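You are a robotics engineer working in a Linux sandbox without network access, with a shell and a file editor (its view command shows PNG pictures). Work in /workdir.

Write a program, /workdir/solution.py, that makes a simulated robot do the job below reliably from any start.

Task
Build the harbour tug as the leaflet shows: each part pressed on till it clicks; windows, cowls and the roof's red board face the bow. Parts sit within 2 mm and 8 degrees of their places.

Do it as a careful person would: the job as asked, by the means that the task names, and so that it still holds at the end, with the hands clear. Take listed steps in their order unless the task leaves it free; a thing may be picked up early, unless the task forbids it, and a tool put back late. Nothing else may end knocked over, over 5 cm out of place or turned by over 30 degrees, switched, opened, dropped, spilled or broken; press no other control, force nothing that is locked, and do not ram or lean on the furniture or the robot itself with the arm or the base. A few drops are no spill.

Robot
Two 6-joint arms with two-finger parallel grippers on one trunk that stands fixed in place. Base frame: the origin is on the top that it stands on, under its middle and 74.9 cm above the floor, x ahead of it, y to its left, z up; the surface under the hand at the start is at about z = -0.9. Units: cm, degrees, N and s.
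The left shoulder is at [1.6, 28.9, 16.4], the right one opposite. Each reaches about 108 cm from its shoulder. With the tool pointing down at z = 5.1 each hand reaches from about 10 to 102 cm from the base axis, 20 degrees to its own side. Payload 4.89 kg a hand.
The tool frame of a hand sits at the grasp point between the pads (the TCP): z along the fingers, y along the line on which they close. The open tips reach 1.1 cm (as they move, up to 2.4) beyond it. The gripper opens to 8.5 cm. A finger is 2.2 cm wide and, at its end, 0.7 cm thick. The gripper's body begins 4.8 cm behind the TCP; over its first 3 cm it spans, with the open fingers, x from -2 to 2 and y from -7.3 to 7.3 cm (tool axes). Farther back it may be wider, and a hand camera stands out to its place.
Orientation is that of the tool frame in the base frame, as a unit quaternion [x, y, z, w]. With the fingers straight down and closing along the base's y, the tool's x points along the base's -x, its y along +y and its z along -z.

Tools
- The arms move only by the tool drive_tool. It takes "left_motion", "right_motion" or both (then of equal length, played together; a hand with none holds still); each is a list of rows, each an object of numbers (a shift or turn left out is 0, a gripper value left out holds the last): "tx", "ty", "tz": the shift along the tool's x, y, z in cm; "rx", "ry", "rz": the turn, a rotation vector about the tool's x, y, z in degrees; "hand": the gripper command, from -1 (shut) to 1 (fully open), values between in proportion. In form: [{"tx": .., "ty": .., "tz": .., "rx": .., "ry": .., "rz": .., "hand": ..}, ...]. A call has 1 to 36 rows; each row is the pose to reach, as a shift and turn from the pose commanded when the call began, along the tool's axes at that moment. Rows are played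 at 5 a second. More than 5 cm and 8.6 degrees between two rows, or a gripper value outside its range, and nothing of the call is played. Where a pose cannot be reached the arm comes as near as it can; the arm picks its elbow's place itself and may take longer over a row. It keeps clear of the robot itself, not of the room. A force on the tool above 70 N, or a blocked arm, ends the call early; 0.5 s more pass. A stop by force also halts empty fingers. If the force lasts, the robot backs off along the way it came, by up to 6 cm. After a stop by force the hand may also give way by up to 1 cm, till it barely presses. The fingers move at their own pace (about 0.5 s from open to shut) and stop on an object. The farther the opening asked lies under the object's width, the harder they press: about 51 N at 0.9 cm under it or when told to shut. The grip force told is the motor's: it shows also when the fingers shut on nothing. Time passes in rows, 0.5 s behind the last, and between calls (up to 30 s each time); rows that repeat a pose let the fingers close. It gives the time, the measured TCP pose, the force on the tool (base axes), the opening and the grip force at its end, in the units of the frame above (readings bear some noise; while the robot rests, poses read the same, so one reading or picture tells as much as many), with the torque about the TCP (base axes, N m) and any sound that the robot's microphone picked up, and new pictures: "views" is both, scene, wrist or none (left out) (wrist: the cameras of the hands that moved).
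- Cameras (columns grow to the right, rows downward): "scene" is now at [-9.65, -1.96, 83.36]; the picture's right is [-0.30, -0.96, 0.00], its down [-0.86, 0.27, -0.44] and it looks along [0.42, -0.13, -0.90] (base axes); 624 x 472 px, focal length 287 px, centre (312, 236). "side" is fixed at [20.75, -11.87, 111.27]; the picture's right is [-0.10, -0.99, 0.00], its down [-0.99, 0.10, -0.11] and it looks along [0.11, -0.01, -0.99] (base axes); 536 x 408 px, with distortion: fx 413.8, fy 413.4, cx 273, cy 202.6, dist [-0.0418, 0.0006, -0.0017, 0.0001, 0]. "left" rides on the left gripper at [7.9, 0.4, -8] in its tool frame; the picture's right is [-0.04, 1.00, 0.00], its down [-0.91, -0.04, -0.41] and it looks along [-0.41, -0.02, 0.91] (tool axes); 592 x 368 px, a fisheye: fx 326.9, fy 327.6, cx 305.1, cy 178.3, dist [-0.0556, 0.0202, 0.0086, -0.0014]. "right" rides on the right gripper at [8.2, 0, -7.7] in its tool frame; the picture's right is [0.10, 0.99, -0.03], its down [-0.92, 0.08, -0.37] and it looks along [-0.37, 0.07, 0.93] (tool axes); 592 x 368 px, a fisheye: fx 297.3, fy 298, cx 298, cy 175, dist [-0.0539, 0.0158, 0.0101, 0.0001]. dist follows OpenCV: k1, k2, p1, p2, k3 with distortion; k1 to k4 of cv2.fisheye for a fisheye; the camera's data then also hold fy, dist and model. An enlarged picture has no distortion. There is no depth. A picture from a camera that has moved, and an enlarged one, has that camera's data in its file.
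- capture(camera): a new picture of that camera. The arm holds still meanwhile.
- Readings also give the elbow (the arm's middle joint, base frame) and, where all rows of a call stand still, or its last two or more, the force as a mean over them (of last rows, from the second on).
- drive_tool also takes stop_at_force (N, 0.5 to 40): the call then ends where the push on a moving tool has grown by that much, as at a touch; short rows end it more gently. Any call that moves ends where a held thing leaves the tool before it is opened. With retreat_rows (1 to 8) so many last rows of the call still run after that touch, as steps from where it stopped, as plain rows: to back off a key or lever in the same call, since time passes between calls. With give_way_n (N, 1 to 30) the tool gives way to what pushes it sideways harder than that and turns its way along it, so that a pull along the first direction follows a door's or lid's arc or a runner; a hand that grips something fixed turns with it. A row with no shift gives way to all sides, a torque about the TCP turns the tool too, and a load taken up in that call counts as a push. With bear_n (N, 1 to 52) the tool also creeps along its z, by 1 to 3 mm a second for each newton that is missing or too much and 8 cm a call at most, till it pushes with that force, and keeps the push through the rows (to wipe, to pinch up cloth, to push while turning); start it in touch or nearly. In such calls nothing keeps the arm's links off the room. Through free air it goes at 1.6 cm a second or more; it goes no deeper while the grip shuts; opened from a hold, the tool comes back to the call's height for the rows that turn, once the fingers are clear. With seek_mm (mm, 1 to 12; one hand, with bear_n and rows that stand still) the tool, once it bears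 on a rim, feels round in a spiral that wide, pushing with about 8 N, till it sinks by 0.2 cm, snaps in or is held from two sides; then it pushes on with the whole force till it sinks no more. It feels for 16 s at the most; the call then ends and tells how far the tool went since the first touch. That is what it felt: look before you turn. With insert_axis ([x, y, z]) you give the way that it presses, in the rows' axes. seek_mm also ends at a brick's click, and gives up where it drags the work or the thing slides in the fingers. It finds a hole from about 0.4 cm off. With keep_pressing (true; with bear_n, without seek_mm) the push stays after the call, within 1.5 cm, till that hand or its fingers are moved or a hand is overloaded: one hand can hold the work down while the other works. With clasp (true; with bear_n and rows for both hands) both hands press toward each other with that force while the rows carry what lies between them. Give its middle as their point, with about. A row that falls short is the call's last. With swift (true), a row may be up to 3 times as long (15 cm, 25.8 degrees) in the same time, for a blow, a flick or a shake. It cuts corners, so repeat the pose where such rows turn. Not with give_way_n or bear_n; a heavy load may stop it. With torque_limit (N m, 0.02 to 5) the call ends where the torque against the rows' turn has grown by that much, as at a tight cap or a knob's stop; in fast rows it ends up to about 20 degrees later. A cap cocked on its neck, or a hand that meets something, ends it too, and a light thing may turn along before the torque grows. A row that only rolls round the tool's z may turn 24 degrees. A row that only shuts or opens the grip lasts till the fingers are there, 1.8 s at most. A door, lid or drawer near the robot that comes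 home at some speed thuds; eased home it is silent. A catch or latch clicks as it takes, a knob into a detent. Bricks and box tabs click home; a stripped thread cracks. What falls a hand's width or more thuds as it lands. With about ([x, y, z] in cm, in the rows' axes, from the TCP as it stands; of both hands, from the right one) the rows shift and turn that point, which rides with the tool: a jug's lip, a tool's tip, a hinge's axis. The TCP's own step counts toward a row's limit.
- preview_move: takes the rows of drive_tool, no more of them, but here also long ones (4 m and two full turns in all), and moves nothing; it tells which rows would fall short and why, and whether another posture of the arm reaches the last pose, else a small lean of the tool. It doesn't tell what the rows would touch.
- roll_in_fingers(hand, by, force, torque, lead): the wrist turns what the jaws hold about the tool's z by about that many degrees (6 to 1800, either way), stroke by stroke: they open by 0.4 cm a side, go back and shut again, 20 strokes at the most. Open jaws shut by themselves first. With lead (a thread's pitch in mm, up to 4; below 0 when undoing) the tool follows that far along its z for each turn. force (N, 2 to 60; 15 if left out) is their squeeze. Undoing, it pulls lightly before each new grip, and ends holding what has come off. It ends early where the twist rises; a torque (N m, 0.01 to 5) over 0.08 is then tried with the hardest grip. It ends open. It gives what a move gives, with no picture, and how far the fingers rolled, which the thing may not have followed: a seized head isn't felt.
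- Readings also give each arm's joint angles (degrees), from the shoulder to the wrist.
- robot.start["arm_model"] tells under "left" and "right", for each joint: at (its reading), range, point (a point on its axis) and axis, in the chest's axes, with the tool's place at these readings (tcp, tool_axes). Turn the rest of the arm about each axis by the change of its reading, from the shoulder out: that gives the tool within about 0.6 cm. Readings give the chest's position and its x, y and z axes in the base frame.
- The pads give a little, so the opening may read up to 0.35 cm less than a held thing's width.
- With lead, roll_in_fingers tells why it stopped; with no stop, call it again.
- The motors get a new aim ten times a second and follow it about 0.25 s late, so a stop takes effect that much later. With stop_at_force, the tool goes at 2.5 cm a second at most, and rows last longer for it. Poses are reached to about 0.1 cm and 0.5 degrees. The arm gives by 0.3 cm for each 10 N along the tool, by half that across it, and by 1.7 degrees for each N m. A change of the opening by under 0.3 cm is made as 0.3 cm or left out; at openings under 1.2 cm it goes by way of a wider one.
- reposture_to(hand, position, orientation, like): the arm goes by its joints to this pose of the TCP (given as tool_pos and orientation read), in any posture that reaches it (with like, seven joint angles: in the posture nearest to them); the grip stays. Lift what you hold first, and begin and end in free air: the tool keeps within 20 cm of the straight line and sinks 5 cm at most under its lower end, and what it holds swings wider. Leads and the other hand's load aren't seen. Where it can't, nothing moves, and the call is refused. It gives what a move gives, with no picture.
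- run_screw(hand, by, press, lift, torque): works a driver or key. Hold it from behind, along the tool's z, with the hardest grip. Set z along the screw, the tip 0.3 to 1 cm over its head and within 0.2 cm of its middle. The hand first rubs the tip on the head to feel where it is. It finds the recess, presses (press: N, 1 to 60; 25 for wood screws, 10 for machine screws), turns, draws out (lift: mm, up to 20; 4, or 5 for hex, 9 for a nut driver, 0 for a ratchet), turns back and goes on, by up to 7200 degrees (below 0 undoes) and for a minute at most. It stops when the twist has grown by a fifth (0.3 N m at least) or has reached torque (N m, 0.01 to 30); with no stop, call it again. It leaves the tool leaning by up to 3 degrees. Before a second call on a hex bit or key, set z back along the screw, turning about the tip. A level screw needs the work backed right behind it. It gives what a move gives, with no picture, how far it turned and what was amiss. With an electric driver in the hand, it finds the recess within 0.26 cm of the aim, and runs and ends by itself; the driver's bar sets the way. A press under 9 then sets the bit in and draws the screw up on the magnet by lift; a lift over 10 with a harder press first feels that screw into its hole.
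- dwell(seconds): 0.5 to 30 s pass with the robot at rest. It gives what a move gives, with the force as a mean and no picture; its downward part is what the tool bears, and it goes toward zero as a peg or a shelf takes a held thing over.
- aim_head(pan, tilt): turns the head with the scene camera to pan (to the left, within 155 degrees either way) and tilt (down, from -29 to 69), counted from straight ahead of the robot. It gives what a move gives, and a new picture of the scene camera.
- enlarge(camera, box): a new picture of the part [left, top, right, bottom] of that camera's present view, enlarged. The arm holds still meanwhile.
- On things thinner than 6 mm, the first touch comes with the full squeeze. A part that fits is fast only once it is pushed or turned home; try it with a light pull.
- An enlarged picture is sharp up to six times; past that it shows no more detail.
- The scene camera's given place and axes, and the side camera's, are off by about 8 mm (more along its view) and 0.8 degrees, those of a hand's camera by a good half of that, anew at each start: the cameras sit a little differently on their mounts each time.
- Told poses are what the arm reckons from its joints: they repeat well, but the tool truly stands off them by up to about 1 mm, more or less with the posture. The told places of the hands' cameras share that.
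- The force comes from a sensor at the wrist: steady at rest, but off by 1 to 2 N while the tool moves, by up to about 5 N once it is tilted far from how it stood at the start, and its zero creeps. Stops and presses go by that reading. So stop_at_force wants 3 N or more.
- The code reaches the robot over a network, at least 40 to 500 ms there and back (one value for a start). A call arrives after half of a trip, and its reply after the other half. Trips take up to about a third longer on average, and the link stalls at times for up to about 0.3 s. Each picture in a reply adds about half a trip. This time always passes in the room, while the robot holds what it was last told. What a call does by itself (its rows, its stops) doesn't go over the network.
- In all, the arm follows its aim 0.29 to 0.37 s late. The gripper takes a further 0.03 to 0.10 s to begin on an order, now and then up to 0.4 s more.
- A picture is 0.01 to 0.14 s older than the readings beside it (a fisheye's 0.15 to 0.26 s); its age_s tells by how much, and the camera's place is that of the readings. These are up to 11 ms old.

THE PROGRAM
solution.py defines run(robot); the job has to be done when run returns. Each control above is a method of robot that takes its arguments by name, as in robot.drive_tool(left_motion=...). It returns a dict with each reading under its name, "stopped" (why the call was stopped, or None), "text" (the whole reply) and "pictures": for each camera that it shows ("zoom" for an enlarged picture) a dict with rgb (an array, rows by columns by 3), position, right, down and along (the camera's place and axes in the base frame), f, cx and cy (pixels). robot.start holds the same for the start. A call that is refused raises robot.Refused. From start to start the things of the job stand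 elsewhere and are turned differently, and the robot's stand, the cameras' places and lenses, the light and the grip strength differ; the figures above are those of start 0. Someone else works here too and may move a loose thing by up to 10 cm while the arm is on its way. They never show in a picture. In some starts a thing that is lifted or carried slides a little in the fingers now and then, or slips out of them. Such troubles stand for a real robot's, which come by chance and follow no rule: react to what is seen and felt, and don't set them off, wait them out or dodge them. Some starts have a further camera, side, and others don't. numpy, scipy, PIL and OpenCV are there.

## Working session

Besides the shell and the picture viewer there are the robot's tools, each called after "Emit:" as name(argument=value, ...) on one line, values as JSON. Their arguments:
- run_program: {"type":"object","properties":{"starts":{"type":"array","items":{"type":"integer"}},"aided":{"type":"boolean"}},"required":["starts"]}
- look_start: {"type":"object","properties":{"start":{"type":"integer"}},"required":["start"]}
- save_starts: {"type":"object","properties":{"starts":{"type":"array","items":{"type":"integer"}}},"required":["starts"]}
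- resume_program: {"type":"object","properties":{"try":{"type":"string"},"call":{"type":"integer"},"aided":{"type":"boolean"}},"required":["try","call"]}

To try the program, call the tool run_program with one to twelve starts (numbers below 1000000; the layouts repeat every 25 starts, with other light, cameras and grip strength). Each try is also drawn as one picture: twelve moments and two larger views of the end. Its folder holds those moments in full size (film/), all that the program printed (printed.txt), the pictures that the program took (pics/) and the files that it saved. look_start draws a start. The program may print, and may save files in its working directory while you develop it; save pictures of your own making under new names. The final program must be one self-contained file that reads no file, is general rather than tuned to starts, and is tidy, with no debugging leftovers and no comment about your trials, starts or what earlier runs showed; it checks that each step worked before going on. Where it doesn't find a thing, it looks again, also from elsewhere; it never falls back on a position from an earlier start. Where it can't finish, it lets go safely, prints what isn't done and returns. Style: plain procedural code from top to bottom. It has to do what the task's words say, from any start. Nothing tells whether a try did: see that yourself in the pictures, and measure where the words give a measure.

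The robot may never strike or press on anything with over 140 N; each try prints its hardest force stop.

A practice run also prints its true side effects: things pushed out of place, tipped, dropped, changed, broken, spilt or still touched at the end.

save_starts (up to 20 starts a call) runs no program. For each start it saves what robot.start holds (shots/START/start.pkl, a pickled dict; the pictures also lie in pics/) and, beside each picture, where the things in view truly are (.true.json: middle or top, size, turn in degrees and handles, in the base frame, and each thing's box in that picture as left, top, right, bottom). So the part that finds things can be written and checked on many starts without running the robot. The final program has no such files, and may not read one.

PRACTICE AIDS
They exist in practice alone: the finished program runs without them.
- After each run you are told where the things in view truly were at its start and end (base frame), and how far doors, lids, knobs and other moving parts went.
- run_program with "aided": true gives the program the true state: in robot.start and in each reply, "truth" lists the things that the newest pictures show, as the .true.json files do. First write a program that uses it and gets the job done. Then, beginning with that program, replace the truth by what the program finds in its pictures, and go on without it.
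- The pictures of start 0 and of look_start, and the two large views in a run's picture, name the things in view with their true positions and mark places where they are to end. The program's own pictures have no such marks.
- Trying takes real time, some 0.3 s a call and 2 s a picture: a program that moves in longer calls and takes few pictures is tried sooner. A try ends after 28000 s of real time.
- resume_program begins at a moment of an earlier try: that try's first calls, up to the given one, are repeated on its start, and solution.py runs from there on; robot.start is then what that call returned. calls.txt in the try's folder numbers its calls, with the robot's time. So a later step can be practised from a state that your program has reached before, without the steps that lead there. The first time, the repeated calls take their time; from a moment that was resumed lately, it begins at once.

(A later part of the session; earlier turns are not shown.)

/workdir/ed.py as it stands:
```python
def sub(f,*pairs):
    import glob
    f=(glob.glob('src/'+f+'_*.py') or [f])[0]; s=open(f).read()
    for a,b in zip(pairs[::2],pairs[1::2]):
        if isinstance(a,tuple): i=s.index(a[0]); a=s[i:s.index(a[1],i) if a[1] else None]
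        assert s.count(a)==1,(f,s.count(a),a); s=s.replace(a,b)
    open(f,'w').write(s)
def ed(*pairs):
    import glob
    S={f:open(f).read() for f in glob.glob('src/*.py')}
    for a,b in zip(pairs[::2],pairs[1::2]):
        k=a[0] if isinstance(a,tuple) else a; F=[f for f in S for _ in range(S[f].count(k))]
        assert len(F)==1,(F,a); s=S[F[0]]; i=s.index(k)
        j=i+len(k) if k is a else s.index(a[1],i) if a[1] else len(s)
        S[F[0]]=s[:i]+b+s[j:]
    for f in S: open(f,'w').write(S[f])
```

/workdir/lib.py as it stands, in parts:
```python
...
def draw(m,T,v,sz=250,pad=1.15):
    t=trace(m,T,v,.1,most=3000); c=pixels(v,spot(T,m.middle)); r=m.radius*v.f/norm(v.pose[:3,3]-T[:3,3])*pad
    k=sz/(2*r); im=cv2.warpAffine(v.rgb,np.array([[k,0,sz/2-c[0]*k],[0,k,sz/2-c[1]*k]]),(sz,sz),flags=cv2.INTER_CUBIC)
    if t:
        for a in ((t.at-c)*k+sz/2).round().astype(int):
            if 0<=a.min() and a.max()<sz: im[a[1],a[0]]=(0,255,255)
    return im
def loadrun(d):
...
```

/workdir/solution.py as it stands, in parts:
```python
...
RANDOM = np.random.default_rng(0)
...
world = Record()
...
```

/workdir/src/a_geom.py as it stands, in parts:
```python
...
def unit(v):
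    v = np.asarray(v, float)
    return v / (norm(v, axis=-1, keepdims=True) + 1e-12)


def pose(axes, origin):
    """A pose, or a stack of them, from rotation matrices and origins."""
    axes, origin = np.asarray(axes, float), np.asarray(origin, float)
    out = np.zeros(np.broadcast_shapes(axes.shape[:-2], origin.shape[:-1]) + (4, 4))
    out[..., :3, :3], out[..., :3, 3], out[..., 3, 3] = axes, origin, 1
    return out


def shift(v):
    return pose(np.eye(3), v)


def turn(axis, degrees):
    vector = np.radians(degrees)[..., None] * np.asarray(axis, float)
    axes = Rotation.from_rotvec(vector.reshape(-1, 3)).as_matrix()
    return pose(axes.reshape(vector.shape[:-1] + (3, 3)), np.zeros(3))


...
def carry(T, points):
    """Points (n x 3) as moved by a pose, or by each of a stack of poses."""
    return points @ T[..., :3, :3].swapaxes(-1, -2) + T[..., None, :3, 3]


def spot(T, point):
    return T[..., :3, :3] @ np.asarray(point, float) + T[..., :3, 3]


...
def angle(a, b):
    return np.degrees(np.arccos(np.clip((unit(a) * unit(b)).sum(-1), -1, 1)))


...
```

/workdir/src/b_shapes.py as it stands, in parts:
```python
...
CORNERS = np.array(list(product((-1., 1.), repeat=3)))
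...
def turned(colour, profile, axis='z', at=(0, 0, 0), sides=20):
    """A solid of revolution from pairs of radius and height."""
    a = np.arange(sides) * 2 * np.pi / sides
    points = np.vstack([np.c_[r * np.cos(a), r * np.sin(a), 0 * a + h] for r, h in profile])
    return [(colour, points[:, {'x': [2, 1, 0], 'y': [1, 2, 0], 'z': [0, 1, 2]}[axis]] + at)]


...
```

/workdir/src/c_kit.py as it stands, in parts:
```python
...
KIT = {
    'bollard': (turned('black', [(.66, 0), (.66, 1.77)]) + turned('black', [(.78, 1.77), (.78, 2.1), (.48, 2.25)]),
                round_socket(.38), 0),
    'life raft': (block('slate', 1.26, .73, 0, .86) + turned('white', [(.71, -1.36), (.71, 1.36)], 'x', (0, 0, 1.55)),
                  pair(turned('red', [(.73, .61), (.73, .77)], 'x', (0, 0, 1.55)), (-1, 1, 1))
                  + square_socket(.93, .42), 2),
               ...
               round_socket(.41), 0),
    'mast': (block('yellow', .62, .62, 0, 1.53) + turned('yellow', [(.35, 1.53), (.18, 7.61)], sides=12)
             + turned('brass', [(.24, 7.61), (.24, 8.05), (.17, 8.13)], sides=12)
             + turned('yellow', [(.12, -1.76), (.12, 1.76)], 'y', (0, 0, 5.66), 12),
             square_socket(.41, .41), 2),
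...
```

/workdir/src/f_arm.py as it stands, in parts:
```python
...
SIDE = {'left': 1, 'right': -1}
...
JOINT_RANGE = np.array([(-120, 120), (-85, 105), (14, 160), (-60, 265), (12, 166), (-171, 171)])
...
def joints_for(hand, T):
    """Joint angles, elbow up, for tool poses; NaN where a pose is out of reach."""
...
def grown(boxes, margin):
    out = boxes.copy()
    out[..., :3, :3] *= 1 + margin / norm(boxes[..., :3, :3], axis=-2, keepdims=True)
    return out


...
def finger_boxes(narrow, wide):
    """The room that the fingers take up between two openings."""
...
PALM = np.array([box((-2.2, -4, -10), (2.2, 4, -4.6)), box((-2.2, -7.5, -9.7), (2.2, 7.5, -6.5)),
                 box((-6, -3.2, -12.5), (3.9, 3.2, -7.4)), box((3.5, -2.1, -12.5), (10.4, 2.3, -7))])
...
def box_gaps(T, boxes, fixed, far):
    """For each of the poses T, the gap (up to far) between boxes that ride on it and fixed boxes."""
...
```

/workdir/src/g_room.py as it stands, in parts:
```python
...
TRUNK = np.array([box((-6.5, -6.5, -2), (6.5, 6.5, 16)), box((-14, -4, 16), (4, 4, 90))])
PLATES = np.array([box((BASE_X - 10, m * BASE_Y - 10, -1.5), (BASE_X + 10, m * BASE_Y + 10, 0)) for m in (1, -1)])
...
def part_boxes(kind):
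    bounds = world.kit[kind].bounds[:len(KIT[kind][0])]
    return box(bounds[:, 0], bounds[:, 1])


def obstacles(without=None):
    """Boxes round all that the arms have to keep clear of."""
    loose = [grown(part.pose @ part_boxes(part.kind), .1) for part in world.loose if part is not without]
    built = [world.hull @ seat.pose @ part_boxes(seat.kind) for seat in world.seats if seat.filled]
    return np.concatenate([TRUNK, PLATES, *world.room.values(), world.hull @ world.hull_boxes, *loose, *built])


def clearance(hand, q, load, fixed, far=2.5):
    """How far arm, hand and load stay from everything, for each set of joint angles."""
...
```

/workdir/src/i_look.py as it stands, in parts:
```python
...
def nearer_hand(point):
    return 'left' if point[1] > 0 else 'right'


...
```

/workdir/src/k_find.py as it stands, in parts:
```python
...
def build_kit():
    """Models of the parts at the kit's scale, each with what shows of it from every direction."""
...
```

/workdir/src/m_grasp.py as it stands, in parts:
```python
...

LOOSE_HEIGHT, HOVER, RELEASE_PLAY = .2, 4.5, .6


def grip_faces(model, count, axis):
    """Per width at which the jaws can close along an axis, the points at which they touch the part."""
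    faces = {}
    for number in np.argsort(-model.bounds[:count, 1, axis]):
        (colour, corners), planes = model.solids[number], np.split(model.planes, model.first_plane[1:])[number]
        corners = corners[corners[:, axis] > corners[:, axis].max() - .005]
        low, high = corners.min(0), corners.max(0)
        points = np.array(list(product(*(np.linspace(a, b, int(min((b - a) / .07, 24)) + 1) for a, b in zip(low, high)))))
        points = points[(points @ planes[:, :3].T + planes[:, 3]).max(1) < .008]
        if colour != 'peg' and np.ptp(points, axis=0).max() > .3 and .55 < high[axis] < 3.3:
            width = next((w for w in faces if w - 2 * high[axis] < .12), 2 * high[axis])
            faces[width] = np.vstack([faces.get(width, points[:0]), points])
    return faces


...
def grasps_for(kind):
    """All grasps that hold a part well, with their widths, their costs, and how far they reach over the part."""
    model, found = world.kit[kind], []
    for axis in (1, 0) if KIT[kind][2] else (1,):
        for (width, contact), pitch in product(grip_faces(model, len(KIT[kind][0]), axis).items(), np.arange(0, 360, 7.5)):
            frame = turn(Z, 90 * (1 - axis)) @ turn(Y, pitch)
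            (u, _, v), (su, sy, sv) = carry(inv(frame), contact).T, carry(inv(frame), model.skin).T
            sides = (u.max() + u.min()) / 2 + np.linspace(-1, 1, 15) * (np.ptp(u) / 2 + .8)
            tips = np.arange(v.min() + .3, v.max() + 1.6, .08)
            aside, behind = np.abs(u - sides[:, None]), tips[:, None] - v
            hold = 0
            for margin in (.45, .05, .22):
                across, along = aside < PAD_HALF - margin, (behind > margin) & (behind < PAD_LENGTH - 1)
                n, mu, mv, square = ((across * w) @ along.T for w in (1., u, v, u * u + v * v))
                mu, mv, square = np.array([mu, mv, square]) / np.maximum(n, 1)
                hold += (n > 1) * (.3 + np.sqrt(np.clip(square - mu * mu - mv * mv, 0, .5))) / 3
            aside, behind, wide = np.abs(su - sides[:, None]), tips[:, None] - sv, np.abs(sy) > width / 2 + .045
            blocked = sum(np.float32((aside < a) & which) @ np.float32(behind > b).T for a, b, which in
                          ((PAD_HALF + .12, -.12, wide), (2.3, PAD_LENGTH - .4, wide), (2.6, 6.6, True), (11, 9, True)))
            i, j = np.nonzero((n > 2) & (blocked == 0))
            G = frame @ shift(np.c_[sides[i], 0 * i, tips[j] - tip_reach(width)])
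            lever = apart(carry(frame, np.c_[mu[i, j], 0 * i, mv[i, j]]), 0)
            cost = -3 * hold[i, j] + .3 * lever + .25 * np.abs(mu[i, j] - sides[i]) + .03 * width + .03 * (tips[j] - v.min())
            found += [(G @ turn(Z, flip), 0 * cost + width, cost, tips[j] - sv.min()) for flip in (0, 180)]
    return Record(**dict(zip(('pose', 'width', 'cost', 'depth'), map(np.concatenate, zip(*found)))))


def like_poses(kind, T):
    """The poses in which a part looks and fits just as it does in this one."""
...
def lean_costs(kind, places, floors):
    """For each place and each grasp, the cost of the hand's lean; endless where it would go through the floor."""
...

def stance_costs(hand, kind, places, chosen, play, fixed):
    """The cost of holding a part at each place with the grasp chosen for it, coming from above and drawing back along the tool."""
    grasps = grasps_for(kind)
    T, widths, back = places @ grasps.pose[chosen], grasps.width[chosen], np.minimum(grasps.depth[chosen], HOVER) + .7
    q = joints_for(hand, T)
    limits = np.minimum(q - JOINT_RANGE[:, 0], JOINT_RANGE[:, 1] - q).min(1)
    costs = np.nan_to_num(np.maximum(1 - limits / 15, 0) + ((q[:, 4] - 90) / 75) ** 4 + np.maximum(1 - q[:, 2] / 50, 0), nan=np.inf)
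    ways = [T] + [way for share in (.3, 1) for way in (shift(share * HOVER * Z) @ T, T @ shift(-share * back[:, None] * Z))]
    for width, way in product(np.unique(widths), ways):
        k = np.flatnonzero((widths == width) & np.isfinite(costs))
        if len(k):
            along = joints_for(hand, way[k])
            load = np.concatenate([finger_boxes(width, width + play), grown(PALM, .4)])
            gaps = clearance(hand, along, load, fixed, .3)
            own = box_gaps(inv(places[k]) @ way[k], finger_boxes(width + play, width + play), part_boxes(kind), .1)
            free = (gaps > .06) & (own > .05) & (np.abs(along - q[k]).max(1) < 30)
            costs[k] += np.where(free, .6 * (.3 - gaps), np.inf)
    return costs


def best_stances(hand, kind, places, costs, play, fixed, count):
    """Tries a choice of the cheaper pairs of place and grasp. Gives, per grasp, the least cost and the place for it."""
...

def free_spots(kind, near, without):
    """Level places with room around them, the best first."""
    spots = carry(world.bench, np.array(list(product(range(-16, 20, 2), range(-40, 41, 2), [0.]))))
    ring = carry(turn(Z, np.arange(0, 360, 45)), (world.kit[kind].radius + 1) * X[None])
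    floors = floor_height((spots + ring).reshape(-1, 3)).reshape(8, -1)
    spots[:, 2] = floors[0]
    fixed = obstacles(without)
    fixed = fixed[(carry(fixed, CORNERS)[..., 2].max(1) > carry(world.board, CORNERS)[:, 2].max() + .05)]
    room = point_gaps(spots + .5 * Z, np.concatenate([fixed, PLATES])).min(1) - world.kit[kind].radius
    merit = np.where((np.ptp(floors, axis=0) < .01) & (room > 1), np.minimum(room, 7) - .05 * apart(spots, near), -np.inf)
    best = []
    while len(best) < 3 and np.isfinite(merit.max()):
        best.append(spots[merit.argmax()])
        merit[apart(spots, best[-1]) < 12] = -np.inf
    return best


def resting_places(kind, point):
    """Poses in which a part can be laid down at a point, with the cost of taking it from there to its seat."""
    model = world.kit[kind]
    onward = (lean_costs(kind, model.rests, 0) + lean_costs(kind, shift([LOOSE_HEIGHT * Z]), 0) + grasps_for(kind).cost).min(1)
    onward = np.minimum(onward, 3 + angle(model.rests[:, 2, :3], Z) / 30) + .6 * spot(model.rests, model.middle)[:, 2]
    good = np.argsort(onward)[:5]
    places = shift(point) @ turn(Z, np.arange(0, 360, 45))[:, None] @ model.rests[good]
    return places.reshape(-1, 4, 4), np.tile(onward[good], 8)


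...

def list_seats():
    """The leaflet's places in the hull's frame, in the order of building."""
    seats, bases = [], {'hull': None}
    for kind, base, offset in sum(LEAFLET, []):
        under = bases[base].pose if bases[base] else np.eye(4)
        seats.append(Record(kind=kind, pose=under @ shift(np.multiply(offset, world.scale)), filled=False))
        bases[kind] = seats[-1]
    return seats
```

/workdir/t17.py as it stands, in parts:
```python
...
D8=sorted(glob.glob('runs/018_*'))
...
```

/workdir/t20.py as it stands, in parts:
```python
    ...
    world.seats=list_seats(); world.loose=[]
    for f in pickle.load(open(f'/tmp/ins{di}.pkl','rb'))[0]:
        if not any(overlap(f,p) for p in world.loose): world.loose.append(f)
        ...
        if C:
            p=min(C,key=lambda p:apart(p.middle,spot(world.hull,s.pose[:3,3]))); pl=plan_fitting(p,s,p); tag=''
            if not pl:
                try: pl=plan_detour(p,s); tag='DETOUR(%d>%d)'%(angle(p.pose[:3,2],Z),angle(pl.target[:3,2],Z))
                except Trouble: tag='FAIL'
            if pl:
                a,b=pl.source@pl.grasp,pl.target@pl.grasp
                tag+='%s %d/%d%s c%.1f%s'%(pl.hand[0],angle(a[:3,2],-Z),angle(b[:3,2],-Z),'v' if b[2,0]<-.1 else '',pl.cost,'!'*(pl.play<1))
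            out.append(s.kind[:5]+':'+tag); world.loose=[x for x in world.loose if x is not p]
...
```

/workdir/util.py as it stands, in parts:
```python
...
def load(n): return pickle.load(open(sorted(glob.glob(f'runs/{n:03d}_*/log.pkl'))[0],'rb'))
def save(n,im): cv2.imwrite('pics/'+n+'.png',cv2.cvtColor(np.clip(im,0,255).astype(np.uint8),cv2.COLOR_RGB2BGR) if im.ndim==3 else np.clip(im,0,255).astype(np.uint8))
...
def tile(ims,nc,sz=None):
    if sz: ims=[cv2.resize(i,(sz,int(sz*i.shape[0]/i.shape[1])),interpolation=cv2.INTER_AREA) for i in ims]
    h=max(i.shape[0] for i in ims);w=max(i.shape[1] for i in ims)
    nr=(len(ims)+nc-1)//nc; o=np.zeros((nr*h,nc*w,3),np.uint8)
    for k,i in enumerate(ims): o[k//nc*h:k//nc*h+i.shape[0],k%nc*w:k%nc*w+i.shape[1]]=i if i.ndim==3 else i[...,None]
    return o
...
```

```bash
cd /workdir && export OMP_NUM_THREADS=1 && cat > t23.py <<'E'
from t17 import *
import lib
for di,kind,xy in [(2,'life raft',(48,10)),(6,'life raft',(44.6,-40.8)),(7,'life raft',(20,8)),(6,'cowl',(45,8)),(2,'mast',(27,42)),(1,'bollard',(28.4,34.2)),(6,'windlass',(29.6,-37)),(7,'beacon',(32,-40))]:
    loadrun(D8[di]); build_kit(); grasps_for.cache_clear(); world.seats=list_seats(); world.loose=[]
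    p=min((f for f in pickle.load(open(f'keep/ins{di}.pkl','rb'))[0] if f.kind==kind),key=lambda f:norm(f.middle[:2]-xy))
    g=grasps_for(kind); sources=like_poses(kind,p.pose)[:1 if KIT[kind][2] else None]
    taking=lean_costs(kind,sources,carry(p.pose,world.kit[kind].corners)[:,2].min())+g.cost
    print(di,kind,p.middle,'up',p.pose[2,:3],'z',p.pose[:3,2],len(g.cost))
    for s in world.seats:
        if s.kind==kind:
            home=world.hull@s.pose; targets=shift(.2*Z)@like_poses(kind,home); putting=lean_costs(kind,targets,home[2,3]); both=np.isfinite(taking.min(0)+putting.min(0))
            pit=angle(g.pose[:,:3,2],-Z).round()
            o={}
            for hand in SIDE:
                a=np.isfinite(best_stances(hand,kind,sources,taking+np.where(both,0,np.inf),.55,obstacles(),3000)[0]); b=np.isfinite(best_stances(hand,kind,targets,putting+np.where(both,0,np.inf),.6,obstacles(),3000)[0])
                o[hand]=(np.unique(pit[a]).astype(int).tolist(),np.unique(pit[b]).astype(int).tolist(),int((a&b).sum()))
            print('   seat',home[:3,3].round(),both.sum(),o)
        s.filled=True
E
python t23.py
```

```text
2 life raft [48.012 10.139  1.222] up [ 0.001  1.    -0.008] z [ 0.832  0.555 -0.008] 114006
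   seat [33. -4.  5.] 698 {'left': ([68, 75], [15, 23, 30, 38, 45, 53], 0), 'right': ([68], [15, 23, 30, 38, 45, 53], 0)}
   seat [24. -3.  5.] 699 {'left': ([68, 75], [15, 23, 30, 38, 45, 53, 60, 68, 75], 0), 'right': ([68], [15, 23, 30, 38, 45, 53, 60, 68, 75], 0)}
6 life raft [ 44.6   -40.842   1.212] up [-0.013 -1.    -0.011] z [-0.99  -0.138 -0.011] 112686
   seat [33. -9.  4.] 628 {'left': ([75], [15, 23, 30, 38, 45, 53], 0), 'right': ([68, 75], [15, 23, 30, 38, 45, 53, 60], 0)}
   seat [25. -9.  4.] 628 {'left': ([75], [15, 23, 30, 38, 45, 53, 60, 68, 75], 0), 'right': ([68, 75], [15, 23, 30, 38, 45, 53, 60, 68, 75], 8)}
7 life raft [19.993  8.342  0.32 ] up [ 0.    -1.     0.001] z [-0.999  0.05   0.001] 115652
   seat [35.  7.  4.] 780 {'left': ([68], [15, 23, 30, 38, 45, 53, 60], 0), 'right': ([], [15, 23, 30, 38, 45, 53, 60], 0)}
   seat [27.  8.  5.] 781 {'left': ([68], [15, 23, 30, 38, 45, 53, 60, 68], 0), 'right': ([], [15, 23, 30, 38, 45, 53, 60, 68], 0)}
6 cowl [45.437  7.864  1.111] up [ 1.    -0.009 -0.021] z [-0.897 -0.441 -0.021] 95480
   seat [31. -8.  7.] 115 {'left': ([45, 53, 60, 68, 75], [15, 23, 30], 0), 'right': ([53, 60, 68, 75], [15, 23, 30, 38, 45, 53], 0)}
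   seat [27. -8.  7.] 115 {'left': ([45, 53, 60, 68, 75], [15, 23, 30, 38], 0), 'right': ([53, 60, 68, 75], [15, 23, 30, 38, 45], 0)}
2 mast [26.901 41.813  0.184] up [ 0.999  0.001 -0.05 ] z [-0.947  0.318 -0.05 ] 84068
   seat [ 28. -11.  11.] 280 {'left': ([], [15, 23, 30, 38, 45, 53, 60, 68, 75], 0), 'right': ([], [15, 23, 30, 38, 45, 53, 60, 68, 75], 0)}
1 bollard [28.413 34.212  0.822] up [ 0.705 -0.707  0.054] z [-0.647 -0.76   0.054] 33660
   seat [31. 16.  4.] 298 {'left': ([75], [8, 15, 23, 30, 38, 45, 53, 60, 68, 75], 0), 'right': ([], [8, 15, 23, 30, 38, 45, 53, 60, 68, 75], 0)}
   seat [27. 16.  4.] 299 {'left': ([75], [8, 15, 23, 30, 38, 45, 53, 60], 0), 'right': ([], [8, 15, 23, 30, 38, 45, 53], 0)}
   seat [ 29. -16.   4.] 298 {'left': ([75], [8, 15, 23, 30, 38, 45, 53, 60, 68], 0), 'right': ([], [8, 15, 23, 30, 38, 45, 53, 60, 68, 75], 0)}
6 windlass [ 29.622 -37.256   1.39 ] up [ 0.978  0.001 -0.209] z [-0.412  0.887 -0.209] 120648
   seat [ 29. -23.   4.] 422 {'left': ([], [23, 30, 38, 45, 53], 0), 'right': ([], [23, 30, 38, 45, 53], 0)}
7 beacon [ 32.274 -40.012   0.247] up [0.26  0.966 0.008] z [-0.903 -0.43   0.008] 33572
   seat [30. -3. 11.] 41 {'left': ([], [15, 23, 30, 68, 75], 0), 'right': ([], [15, 23, 30, 68, 75], 0)}
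```

```bash
cd /workdir && export OMP_NUM_THREADS=1 && cat > /tmp/e.py <<'E'
import sys; sys.path.insert(0,'/workdir')
from ed import *
ed(("def stance_costs(","def free_spots("), '''def backed(T, slant, distance):
    """A tool pose drawn back: straight up without slant, along the tool with a slant of 1."""
    return shift(np.asarray(distance)[..., None] * unit((1 - slant) * Z - slant * T[..., :3, 2])) @ T


def stance_costs(hand, kind, places, chosen, play, slants, fixed):
    """The cost of holding a part at each place with the grasp chosen for it, coming and going at the given slants."""
    grasps = grasps_for(kind)
    T, widths = places @ grasps.pose[chosen], grasps.width[chosen]
    q = joints_for(hand, T)
    limits = np.minimum(q - JOINT_RANGE[:, 0], JOINT_RANGE[:, 1] - q).min(1)
    costs = np.maximum(1 - limits / 15, 0) + ((q[:, 4] - 90) / 75) ** 4 + np.maximum(1 - q[:, 2] / 50, 0)
    costs = np.where(limits > 2, costs, np.inf)
    ways = [T] + [backed(T, slant, share * (grasps.depth[chosen] if slant else HOVER)) for share in (1, .3) for slant in slants]
    for width, way in product(np.unique(widths), ways):
        k = np.flatnonzero((widths == width) & np.isfinite(costs))
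        if len(k):
            along = joints_for(hand, way[k])
            load = np.concatenate([finger_boxes(width, width + play), grown(PALM, .3)])
            gaps = clearance(hand, along, load, fixed, .3)
            own = box_gaps(inv(places[k]) @ way[k], finger_boxes(width + play, width + play), part_boxes(kind), .1)
            free = (gaps > .06) & (own > .05) & (np.abs(along - q[k]).max(1) < 30)
            costs[k] += np.where(free, .6 * (.3 - gaps), np.inf)
    return costs


def try_stances(hand, kind, places, costs, play, slants, fixed, count):
    """Adds the stance's cost to a choice of the cheaper pairs of place and grasp, and rules out all the others."""
    place, grasp = np.nonzero(np.isfinite(costs))
    rank = np.argsort(np.argsort(costs[place, grasp]))
    k = np.argsort((rank + 30) * RANDOM.random(len(rank)))[:4 * count]
    tried = np.full_like(costs, np.inf)
    if len(k):
        k = k[np.isfinite(joints_for(hand, places[place[k]] @ grasps_for(kind).pose[grasp[k]])[:, 0])][:count]
    if len(k):
        place, grasp = place[k], grasp[k]
        tried[place, grasp] = costs[place, grasp] + stance_costs(hand, kind, places[place], grasp, play, slants, fixed)
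    return tried


def plan_transfer(part, targets, floor, target_costs=0):
    """The best way to take a loose part to one of the target poses in one grasp, if there is any."""
    kind, grasps, fixed = part.kind, grasps_for(part.kind), obstacles(part)
    sources = like_poses(kind, part.pose)[:1 if KIT[kind][2] else None]
    taking = lean_costs(kind, sources, carry(part.pose, world.kit[kind].corners)[:, 2].min())
    putting = lean_costs(kind, targets, floor) + np.float32(np.reshape(target_costs, (-1, 1)))
    least = putting.min(0)
    taking += grasps.cost + least
    putting -= np.where(np.isfinite(least), least, 0)
    for play, slant, count in ((1.2, 0, 500), (.55, 0, 2000), (.55, .75, 2000)):
        plans = []
        for hand in SIDE:
            take = try_stances(hand, kind, sources, taking, play, [slant], fixed, count)
            put = try_stances(hand, kind, targets, putting + take.min(0), RELEASE_PLAY, [0, 1], fixed, count)
            target, k = np.unravel_index(put.argmin(), put.shape)
            if np.isfinite(put.min()):
                plans.append(Record(hand=hand, source=sources[take[:, k].argmin()], target=targets[target], play=play, slant=slant,
                                    grasp=grasps.pose[k], width=grasps.width[k], depth=grasps.depth[k],
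                                    cost=put.min() + .3 * (hand != nearer_hand(part.middle))))
        if plans:
            return min(plans, key=lambda plan: plan.cost)
    return None


def seat_poses(seat):
    """The poses in which a part stands on its peg before it is pressed home."""
    return shift(LOOSE_HEIGHT * Z) @ like_poses(seat.kind, world.hull @ seat.pose)


def plan_fitting(part, seat):
    return plan_transfer(part, seat_poses(seat), (world.hull @ seat.pose)[2, 3])


''',
("def resting_places(","def list_seats("), '''def onward_costs(part, places, floor, seat):
    """For each place, the cost of taking the part from there to its seat."""
    kind, fixed, targets = part.kind, obstacles(part), seat_poses(seat)
    taking = lean_costs(kind, places[:1], floor) + grasps_for(kind).cost
    putting = lean_costs(kind, targets, (world.hull @ seat.pose)[2, 3]) + np.float32(taking)
    costs = []
    for hand in SIDE:
        put = try_stances(hand, kind, targets, putting, RELEASE_PLAY, [0, 1], fixed, 300).min(0)
        costs.append(try_stances(hand, kind, places, np.tile(put, (len(places), 1)), 1.2, [0], fixed, 300).min(1))
    return np.min(costs, axis=0)


def plan_detour(part, seat):
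    """A way to lay a part down elsewhere, so that it can be grasped anew for its seat."""
    model, plans = world.kit[part.kind], []
    rests = [like_poses(part.kind, rest)[0] for rest in model.rests if rest[2, 2] > -.5]
    for point in free_spots(part.kind, part.middle, part):
        places = [shift(point) @ turn(Z, np.arange(0, 360, 45)) @ rest for rest in rests]
        costs = np.concatenate([np.minimum(onward_costs(part, turns, point[2], seat), DEAD_END) + .5 * spot(rest, model.middle)[2]
                                for turns, rest in zip(places, rests)])
        plans += filter(None, [plan_transfer(part, np.concatenate(places), point[2], costs)])
        if plans and plans[-1].cost < DEAD_END / 2:
            break
    return min(plans, key=lambda plan: plan.cost, default=None)


''',
"while len(best) < 3 and","while len(best) < 4 and",
"LOOSE_HEIGHT, HOVER, RELEASE_PLAY = .2, 4.5, .6","LOOSE_HEIGHT, HOVER, RELEASE_PLAY = .2, 4.5, .6\nDEAD_END = 30",
"cost, tips[j] - sv.min()) for flip","cost, np.minimum(tips[j] - sv.min(), HOVER) + .7) for flip",
"and how far they reach over the part","and how far the open hand has to draw back",
)
E
python /tmp/e.py && sed -i 's#/tmp/ins#keep/ins#; s/plan_fitting(p,s,p)/plan_fitting(p,s)/' t20.py && python - <<'E'
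s=open('t20.py').read()
s=s.replace("""                try: pl=plan_detour(p,s); tag='DETOUR(%d>%d)'%(angle(p.pose[:3,2],Z),angle(pl.target[:3,2],Z))
                except Trouble: tag='FAIL'
""","""                t1=time.time(); pl=plan_detour(p,s); tag='DETOUR(%d>%d %ds)'%(angle(p.pose[:3,2],Z),angle(pl.target[:3,2],Z),time.time()-t1) if pl else 'FAIL%s'%p.middle.round()
""").replace("'!'*(pl.play<1)","'!'*(pl.play<1)+'/'*(pl.slant>0)")
open('t20.py','w').write(s)
E
(python t20.py '[0,1,2,3]' > /tmp/o1 2>&1 &) ; python t20.py '[4,5,6,7]' > /tmp/o2 2>&1; sleep 15; cat /tmp/o1 /tmp/o2
```

```text
0 15 bolla:l 26/60v c1.1 | bolla:DETOUR(87>86 1s)l 17/18v c3.1 | bolla:r 33/52 c1.0 | life :DETOUR(90>89 1s)l 7/7v c-0.8 | life :l 37/52 c0.7 | windl:r 58/45v c1.3 | hatch:r 0/0 c-2.4 | winch:l 0/0 c-2.8 | lifeb:l 2/0 c-1.5 | deckh:l 0/0 c-2.8 | cowl:FAIL[19. 25.  0.] | cowl:l 37/52 c0.5 | red l:r 50/37v c0.8 | green:r 44/45v c0.9 | wheel:r 0/0 c-2.8 | smoke:l 52/37v c-0.7 | roof:l 14/15v c-1.1 | crown:l 0/0 c-1.4 | mast:DETOUR(92>93 1s)l 10/10v c0.7 | beaco:r 14/75 c1.4!
1 10 bolla:l 34/52v c1.1 | bolla:DETOUR(86>86 1s)l 10/11 c1.3 | bolla:r 11/75 c1.6 | life :l 38/52v c0.5 | life :r 39/52 c0.1 | windl:r 41/59 c2.3 | hatch:r 0/0 c-2.3 | winch:l 0/0 c-2.8 | lifeb:l 7/7v c-1.7 | deckh:l 0/0 c-2.8 | cowl:l 37/52 c0.4 | red l:r 52/37v c1.2 | green:r 21/67 c2.4 | wheel:r 30/30 c-1.6 | smoke:DETOUR(90>89 2s)l 23/7v c0.6!/ | roof:r 22/22v c-0.6 | crown:l 0/0 c-1.4 | mast:l 25/67 c2.9 | beaco:r 13/75 c1.3
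2 17 bolla:l 26/60 c0.7 | bolla:r 27/60v c1.3 | bolla:r 49/37v c0.9 | life :DETOUR(90>89 1s)l 0/0 c0.0 | life :r 45/45v c0.1 | windl:FAIL[ 16. -32.   1.] | hatch:r 0/0 c-2.3 | winch:l 0/0 c-2.8 | lifeb:l 8/7v c-1.7 | deckh:r 0/0 c-2.8 | cowl:l 45/45v c0.5 | cowl:l 53/37v c0.5 | red l:l 44/45v c1.0 | wheel:r 0/0 c-2.8 | smoke:DETOUR(90>89 0s)l 0/0 c-2.3 | roof:r 0/0 c-1.9 | crown:l 0/0 c-0.7 | mast:DETOUR(92>93 1s)l 4/4 c0.2 | beaco:r 14/75 c2.1
3 12 bolla:l 28/60 c0.9 | bolla:DETOUR(88>86 0s)l 31/33 c2.3 | bolla:r 26/59 c0.7 | life :DETOUR(90>89 1s)l 14/15v c-0.2 | life :r 38/52 c0.0 | windl:r 42/60v c1.0 | hatch:l 0/0 c-1.8 | winch:r 0/0 c-2.8 | lifeb:l 24/0 c-1.3 | deckh:l 0/0 c-2.8 | cowl:FAIL[19. 16.  0.] | cowl:l 53/37v c0.5 | red l:r 13/74 c1.0 | green:DETOUR(88>89 0s)r 9/8v c0.9 | wheel:r 0/0 c-2.8 | smoke:l 37/52 c-0.8 | roof:l 5/7v c-1.7 | crown:l 44/44 c1.7! | mast:l 39/45 c1.3 | beaco:r 13/74 c1.4
4 8 bolla:l 49/37v c1.3 | bolla:r 35/52v c1.1 | bolla:r 50/37v c1.0 | life :r 38/52 c0.7 | life :l 45/44v c0.0 | windl:DETOUR(101>104 1s)r 3/0 c-0.7 | hatch:r 0/0 c-2.3 | winch:l 0/0 c-2.8 | lifeb:r 1/0 c-1.7 | deckh:r 0/0 c-2.8 | cowl:r 30/60 c2.3 | cowl:l 38/52 c0.4 | red l:r 14/74 c1.7 | green:l 52/37v c0.9 | wheel:r 7/7 c-1.7 | smoke:l 37/52v c0.9 | roof:r 0/0 c-2.2 | crown:l 0/0 c-1.4 | mast:l 55/37v c0.6 | beaco:DETOUR(89>89 0s)r 38/37 c4.1
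5 7 bolla:l 56/29v c1.3 | bolla:l 35/52v c1.2 | bolla:DETOUR(87>86 0s)r 12/11v c2.6! | life :l 45/44v c0.4 | life :r 45/44v c0.1 | windl:r 41/59 c0.2 | hatch:r 0/0 c-2.3 | winch:l 13/0 c-2.3 | lifeb:l 52/52 c-0.2 | deckh:l 0/0 c-2.8 | cowl:l 45/45v c0.5 | cowl:l 45/45v c0.5 | red l:r 43/45v c0.9 | green:r 36/52v c1.0 | wheel:r 0/0 c-2.5 | smoke:l 60/29v c1.5 | roof:r 0/0 c-2.2 | crown:l 0/0 c-1.5 | mast:l 32/59 c1.0 | beaco:DETOUR(136>89 0s)r 31/15v c1.1
6 21 bolla:l 50/37v c1.2 | bolla:l 35/52 c1.1 | bolla:r 27/60v c1.3 | life :DETOUR(90>89 1s)r 0/0 c-1.4 | life :l 45/45v c0.9 | windl:DETOUR(102>104 5s)r 10/8v c-0.8 | hatch:r 0/0 c-2.3 | winch:l 0/0 c-2.8 | lifeb:l 33/14v c-0.9 | deckh:r 0/0 c-2.8 | cowl:DETOUR(91>90 1s)l 1/0 c-1.0 | cowl:l 53/37v c0.7 | red l:DETOUR(88>89 0s)r 13/8 c2.6 | green:r 51/37v c1.0 | wheel:r 0/0 c-2.6 | smoke:l 55/37v c2.6!/ | roof:r 22/22v c-0.0 | crown:l 1/22v c-0.4 | mast:FAIL[17. 34.  0.] | beaco:r 16/75 c1.5
7 15 bolla:l 49/37v c0.6 | bolla:DETOUR(88>86 0s)l 1/3 c0.2! | bolla:r 26/60 c0.8 | life :DETOUR(89>89 1s)l 0/0 c-1.5 | life :DETOUR(90>89 1s)r 21/22 c-0.5 | windl:DETOUR(102>104 1s)r 2/0 c-0.3 | hatch:r 0/0 c-2.3 | winch:l 0/0 c-2.6 | lifeb:l 1/0 c-2.1 | deckh:l 0/0 c-2.8 | cowl:l 38/52 c0.3 | cowl:DETOUR(69>90 0s)l 5/15v c0.5 | red l:r 44/45 c1.0 | green:DETOUR(88>89 1s)r 31/30 c1.6 | wheel:l 14/15v c-1.4 | smoke:l 37/52 c-0.9 | roof:r 28/30v c0.6 | crown:l 0/0 c-1.4 | mast:l 44/52v c1.0 | beaco:DETOUR(89>89 0s)r 7/7 c1.5
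```

```bash
cd /workdir && export OMP_NUM_THREADS=1 && cat > t23.py <<'E'
from t17 import *
import lib
ims=[]
for di,kind,xy in [(0,'cowl',(18.5,25.5)),(3,'cowl',(19,16)),(2,'windlass',(15.9,-31.7)),(6,'mast',(17,34))]:
    V=loadrun(D8[di]); build_kit(); grasps_for.cache_clear(); world.seats=list_seats(); world.loose=[]
    p=min((f for f in pickle.load(open(f'keep/ins{di}.pkl','rb'))[0] if f.kind==kind),key=lambda f:norm(f.middle[:2]-xy))
    ims+=[draw(world.kit[kind],p.pose,V[n],220,2.2 if kind!='mast' else 1.3) for n in world.insp[p.k][1][:2]]
    g=grasps_for(kind); sources=like_poses(kind,p.pose)[:1 if KIT[kind][2] else None]
    taking=lean_costs(kind,sources,carry(p.pose,world.kit[kind].corners)[:,2].min())+g.cost
    print(di,kind,p.middle,'up',p.pose[2,:3],'z',p.pose[:3,2],len(g.cost),'board',carry(world.board,CORNERS)[[1,3]].round(1).tolist(),'low',carry(p.pose,world.kit[kind].corners)[:,2].min().round(2))
    groups={'none':TRUNK[:1],'plates':PLATES,**world.room,'hull':world.hull@world.hull_boxes,'all':obstacles(p)}
    h=nearer_hand(p.middle)
    for sl in (0,.75,1):
        print('  ',sl,{n:int(np.isfinite(try_stances(h,kind,sources,taking,.55,[sl],f,3000)).sum()) for n,f in groups.items()})
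    print('   rests',world.kit[kind].rests[:,2,:3].round(2).tolist())
from PIL import Image
Image.fromarray(np.vstack([np.hstack(ims[:4]),np.hstack(ims[4:])])).save('pics/a.png')
E
rm -f pics/a.png; python t23.py
```

```text
0 cowl [18.519 25.466  0.25 ] up [ 0.948 -0.004  0.32 ] z [ 0.941 -0.107  0.32 ] 96452 board [[20.2, -35.0, -0.0], [19.6, 50.4, -0.0]] low -0.9
   0 {'none': 275, 'plates': 275, 'bench': 211, 'leaflet': 275, 'clutter': 275, 'board': 211, 'hull': 63, 'all': 63}
   0.75 {'none': 2122, 'plates': 2122, 'bench': 243, 'leaflet': 2122, 'clutter': 2122, 'board': 243, 'hull': 95, 'all': 95}
   1 {'none': 2124, 'plates': 2124, 'bench': 244, 'leaflet': 2124, 'clutter': 2124, 'board': 244, 'hull': 96, 'all': 96}
   rests [[-1.0, 0.0, 0.0], [1.0, 0.0, -0.01], [0.0, 0.0, 1.0]]
3 cowl [19.265 16.452  0.055] up [0.041 0.999 0.012] z [-0.51   0.86   0.012] 97722 board [[32.0, -41.3, 0.3], [23.0, 46.2, 0.3]] low -0.62
   0 {'none': 2421, 'plates': 2421, 'bench': 1943, 'leaflet': 2421, 'clutter': 2421, 'board': 1882, 'hull': 492, 'all': 472}
   0.75 {'none': 2421, 'plates': 2421, 'bench': 1943, 'leaflet': 2421, 'clutter': 2421, 'board': 1882, 'hull': 492, 'all': 472}
   1 {'none': 2421, 'plates': 2421, 'bench': 1943, 'leaflet': 2421, 'clutter': 2421, 'board': 1882, 'hull': 492, 'all': 472}
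   rests [[-1.0, -0.0, 0.0], [1.0, -0.0, -0.01], [0.0, 0.0, 1.0]]
2 windlass [ 15.902 -31.704   0.816] up [-0.813  0.004 -0.583] z [-0.808  0.083 -0.583] 121768 board [[19.8, -46.7, 0.5], [28.4, 35.3, 0.5]] low -0.28
   0 {'none': 1401, 'plates': 1295, 'bench': 409, 'leaflet': 1401, 'clutter': 1401, 'board': 207, 'hull': 726, 'all': 201}
   0.75 {'none': 1447, 'plates': 1339, 'bench': 421, 'leaflet': 1447, 'clutter': 1447, 'board': 214, 'hull': 772, 'all': 207}
   1 {'none': 1447, 'plates': 1339, 'bench': 421, 'leaflet': 1447, 'clutter': 1447, 'board': 214, 'hull': 772, 'all': 207}
   rests [[0.97, 0.0, -0.24], [-0.97, 0.0, -0.24], [0.0, 0.0, 1.0], [-0.0, 0.0, -1.0], [0.0, 1.0, 0.0], [0.0, -1.0, 0.0]]
6 mast [17.23  34.13   0.076] up [-0.999  0.004 -0.05 ] z [ 0.998 -0.045 -0.05 ] 83892 board [[25.1, -53.7, 0.5], [24.0, 30.3, 0.5]] low -0.4
   0 {'none': 13, 'plates': 4, 'bench': 3, 'leaflet': 13, 'clutter': 13, 'board': 0, 'hull': 13, 'all': 0}
   0.75 {'none': 19, 'plates': 6, 'bench': 6, 'leaflet': 19, 'clutter': 19, 'board': 1, 'hull': 19, 'all': 0}
   1 {'none': 19, 'plates': 6, 'bench': 6, 'leaflet': 19, 'clutter': 19, 'board': 1, 'hull': 19, 'all': 0}
   rests [[-1.0, 0.0, -0.06], [1.0, 0.0, -0.06], [0.0, 0.98, 0.2], [0.0, -0.98, 0.2], [0.0, 0.0, 1.0]]
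```

View /workdir/pics/a.png

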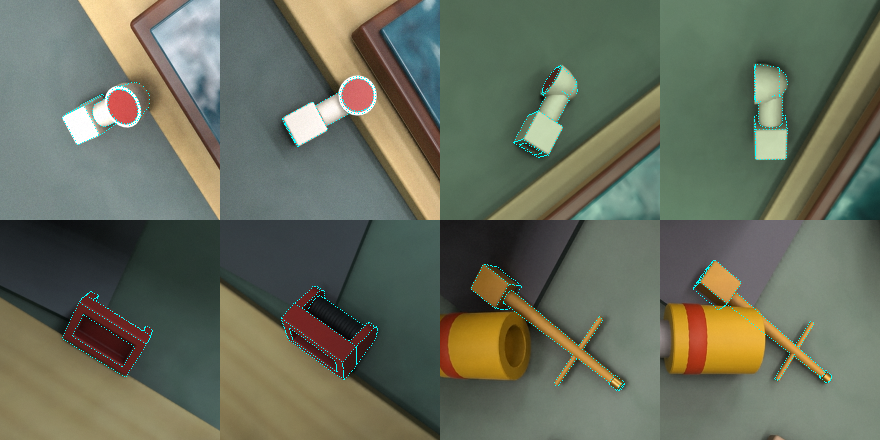

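```bash
cd /workdir && export OMP_NUM_THREADS=1 && cat > /tmp/e.py <<'E'
import sys; sys.path.insert(0,'/workdir')
from ed import *
ed(("def plan_detour(","def list_seats("), '''def plan_detour(part, seat):
    """A way to lay a part down elsewhere, so that it can be grasped anew for its seat."""
    model, plans, yaws = world.kit[part.kind], [], turn(Z, np.arange(0, 360, 45))
    rests = [like_poses(part.kind, rest)[0] for rest in model.rests if rest[2, 2] > -.5]
    as_it_lies = shift(-np.r_[part.middle[:2], carry(part.pose, model.corners)[:, 2].min() - 1]) @ like_poses(part.kind, part.pose)[0]
    for point in free_spots(part.kind, part.middle, part):
        places = shift(point) @ yaws @ np.array(rests + [as_it_lies])[:, None]
        costs = np.full(places.shape[:2], DEAD_END + 3.)
        for k, rest in enumerate(rests):
            costs[k] = np.minimum(onward_costs(part, places[k], point[2], seat), DEAD_END) + .5 * spot(rest, model.middle)[2]
        plans += filter(None, [plan_transfer(part, shift(.15 * Z) @ np.concatenate(places), point[2], costs)])
        if plans and plans[-1].cost < DEAD_END / 2:
            break
    return min(plans, key=lambda plan: plan.cost, default=None)


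''',
"turned('yellow', [(.35, 1.53), (.18, 7.61)], sides=12)\n","turned('yellow', [(.35, 1.53), (.18, 7.61)], sides=12)\n             + turned('yellow', [(.3, 2), (.3, 3.6)], sides=12)\n",
"and .55 < high[axis] < 3.3","and .27 < high[axis] < 3.3",
"+ .03 * width + .03 * (tips[j] - v.min())","+ .03 * (tips[j] - v.min())\n            cost += .03 * width + 2 * (width < 1.12)",
"np.abs(sy) > width / 2 + .045","np.abs(sy) > width / 2 + .05",
)
E
python /tmp/e.py; (python t20.py '[0,2]' > /tmp/o1 2>&1 &) ; python t20.py '[3,6]' > /tmp/o2 2>&1; sleep 10; cat /tmp/o1 /tmp/o2 | tr '|' '\n' | grep -E 'DETOUR|FAIL|mast|rror|line'
```

```text
 bolla:DETOUR(87>86 1s)l 17/18v c3.0 
 life :DETOUR(90>89 1s)l 7/7v c-0.8 
 cowl:FAIL[19. 25.  0.] 
 mast:DETOUR(92>93 1s)l 10/10v c0.7 
 life :DETOUR(90>89 1s)l 0/0 c0.1 
 windl:DETOUR(125>125 6s)r 54/54 c32.7 
 smoke:DETOUR(90>89 0s)l 0/0 c-2.4 
 mast:DETOUR(92>93 2s)l 4/4 c0.1 
 bolla:DETOUR(88>86 0s)l 31/33 c2.2 
 life :DETOUR(90>89 1s)l 14/15v c-0.2 
 cowl:DETOUR(89>89 4s)l 8/8 c31.8 
 green:DETOUR(88>89 0s)r 9/8 c0.8 
 mast:l 39/44v c1.3 
 life :DETOUR(90>89 1s)r 0/0 c-1.5 
 windl:DETOUR(102>104 1s)r 10/8 c0.6 
 cowl:DETOUR(91>0 1s)l 46/44v c-1.3 
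 red l:DETOUR(88>89 0s)r 31/30 c2.6 
 mast:l 55/37v c3.1 
```

```bash
cd /workdir && export OMP_NUM_THREADS=1 && grep -h "heard\|sank\|gave up\|drag" runs/01[0-4]*/printed.txt runs/01[0-4]*/out.txt 2>/dev/null | cut -c1-420 | head -20
```

```text
seek 51.6 [37.56, -7.65, 6.89] F [1.2, 1.4, 2.6] w 2.75 50.4 ['the left tool went since the first touch: [0.09, -0.31, -1.22]', 'heard: snap', 'stopped in row 3 (left hand): it sank and bears again, or is held from two sides; the commanded pose is now the measured one']
seek 32.1 [37.45, -7.52, 7.01] F [1.4, 4.4, 1.9] w 2.75 50.6 ['the left tool went since the first touch: [-0.02, 0.19, 0.02]', 'stopped in row 3 (left hand): it sank and bears again, or is held from two sides; the commanded pose is now the measured one']
open 49.0 [37.46, -7.54, 6.9] F [0.9, 1.8, 0.0] w 3.52 0.0 ['heard: snap']
seek 200.6 [30.68, -11.43, 6.84] F [-0.4, 6.7, 0.9] w 5.53 50.5 ['the left tool went since the first touch: [-0.66, 0.67, -0.43]', 'stopped in row 3 (left hand): it sank and bears again, or is held from two sides; the commanded pose is now the measured one']
push 212.2 [30.68, -11.48, 6.62] F [-7.9, 0.9, 34.5] w 5.6 50.9 ['heard: snap']
seek 248.0 [32.94, -9.04, 9.25] F [-0.5, 0.4, 1.0] w 1.27 50.5 ['the left tool went since the first touch: [0.03, -0.45, -0.63]', 'stops so far: 1, the hardest at 82 N', 'stopped in row 3 (left hand): it sank and bears again, or is held from two sides; the commanded pose is now the measured one']
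```

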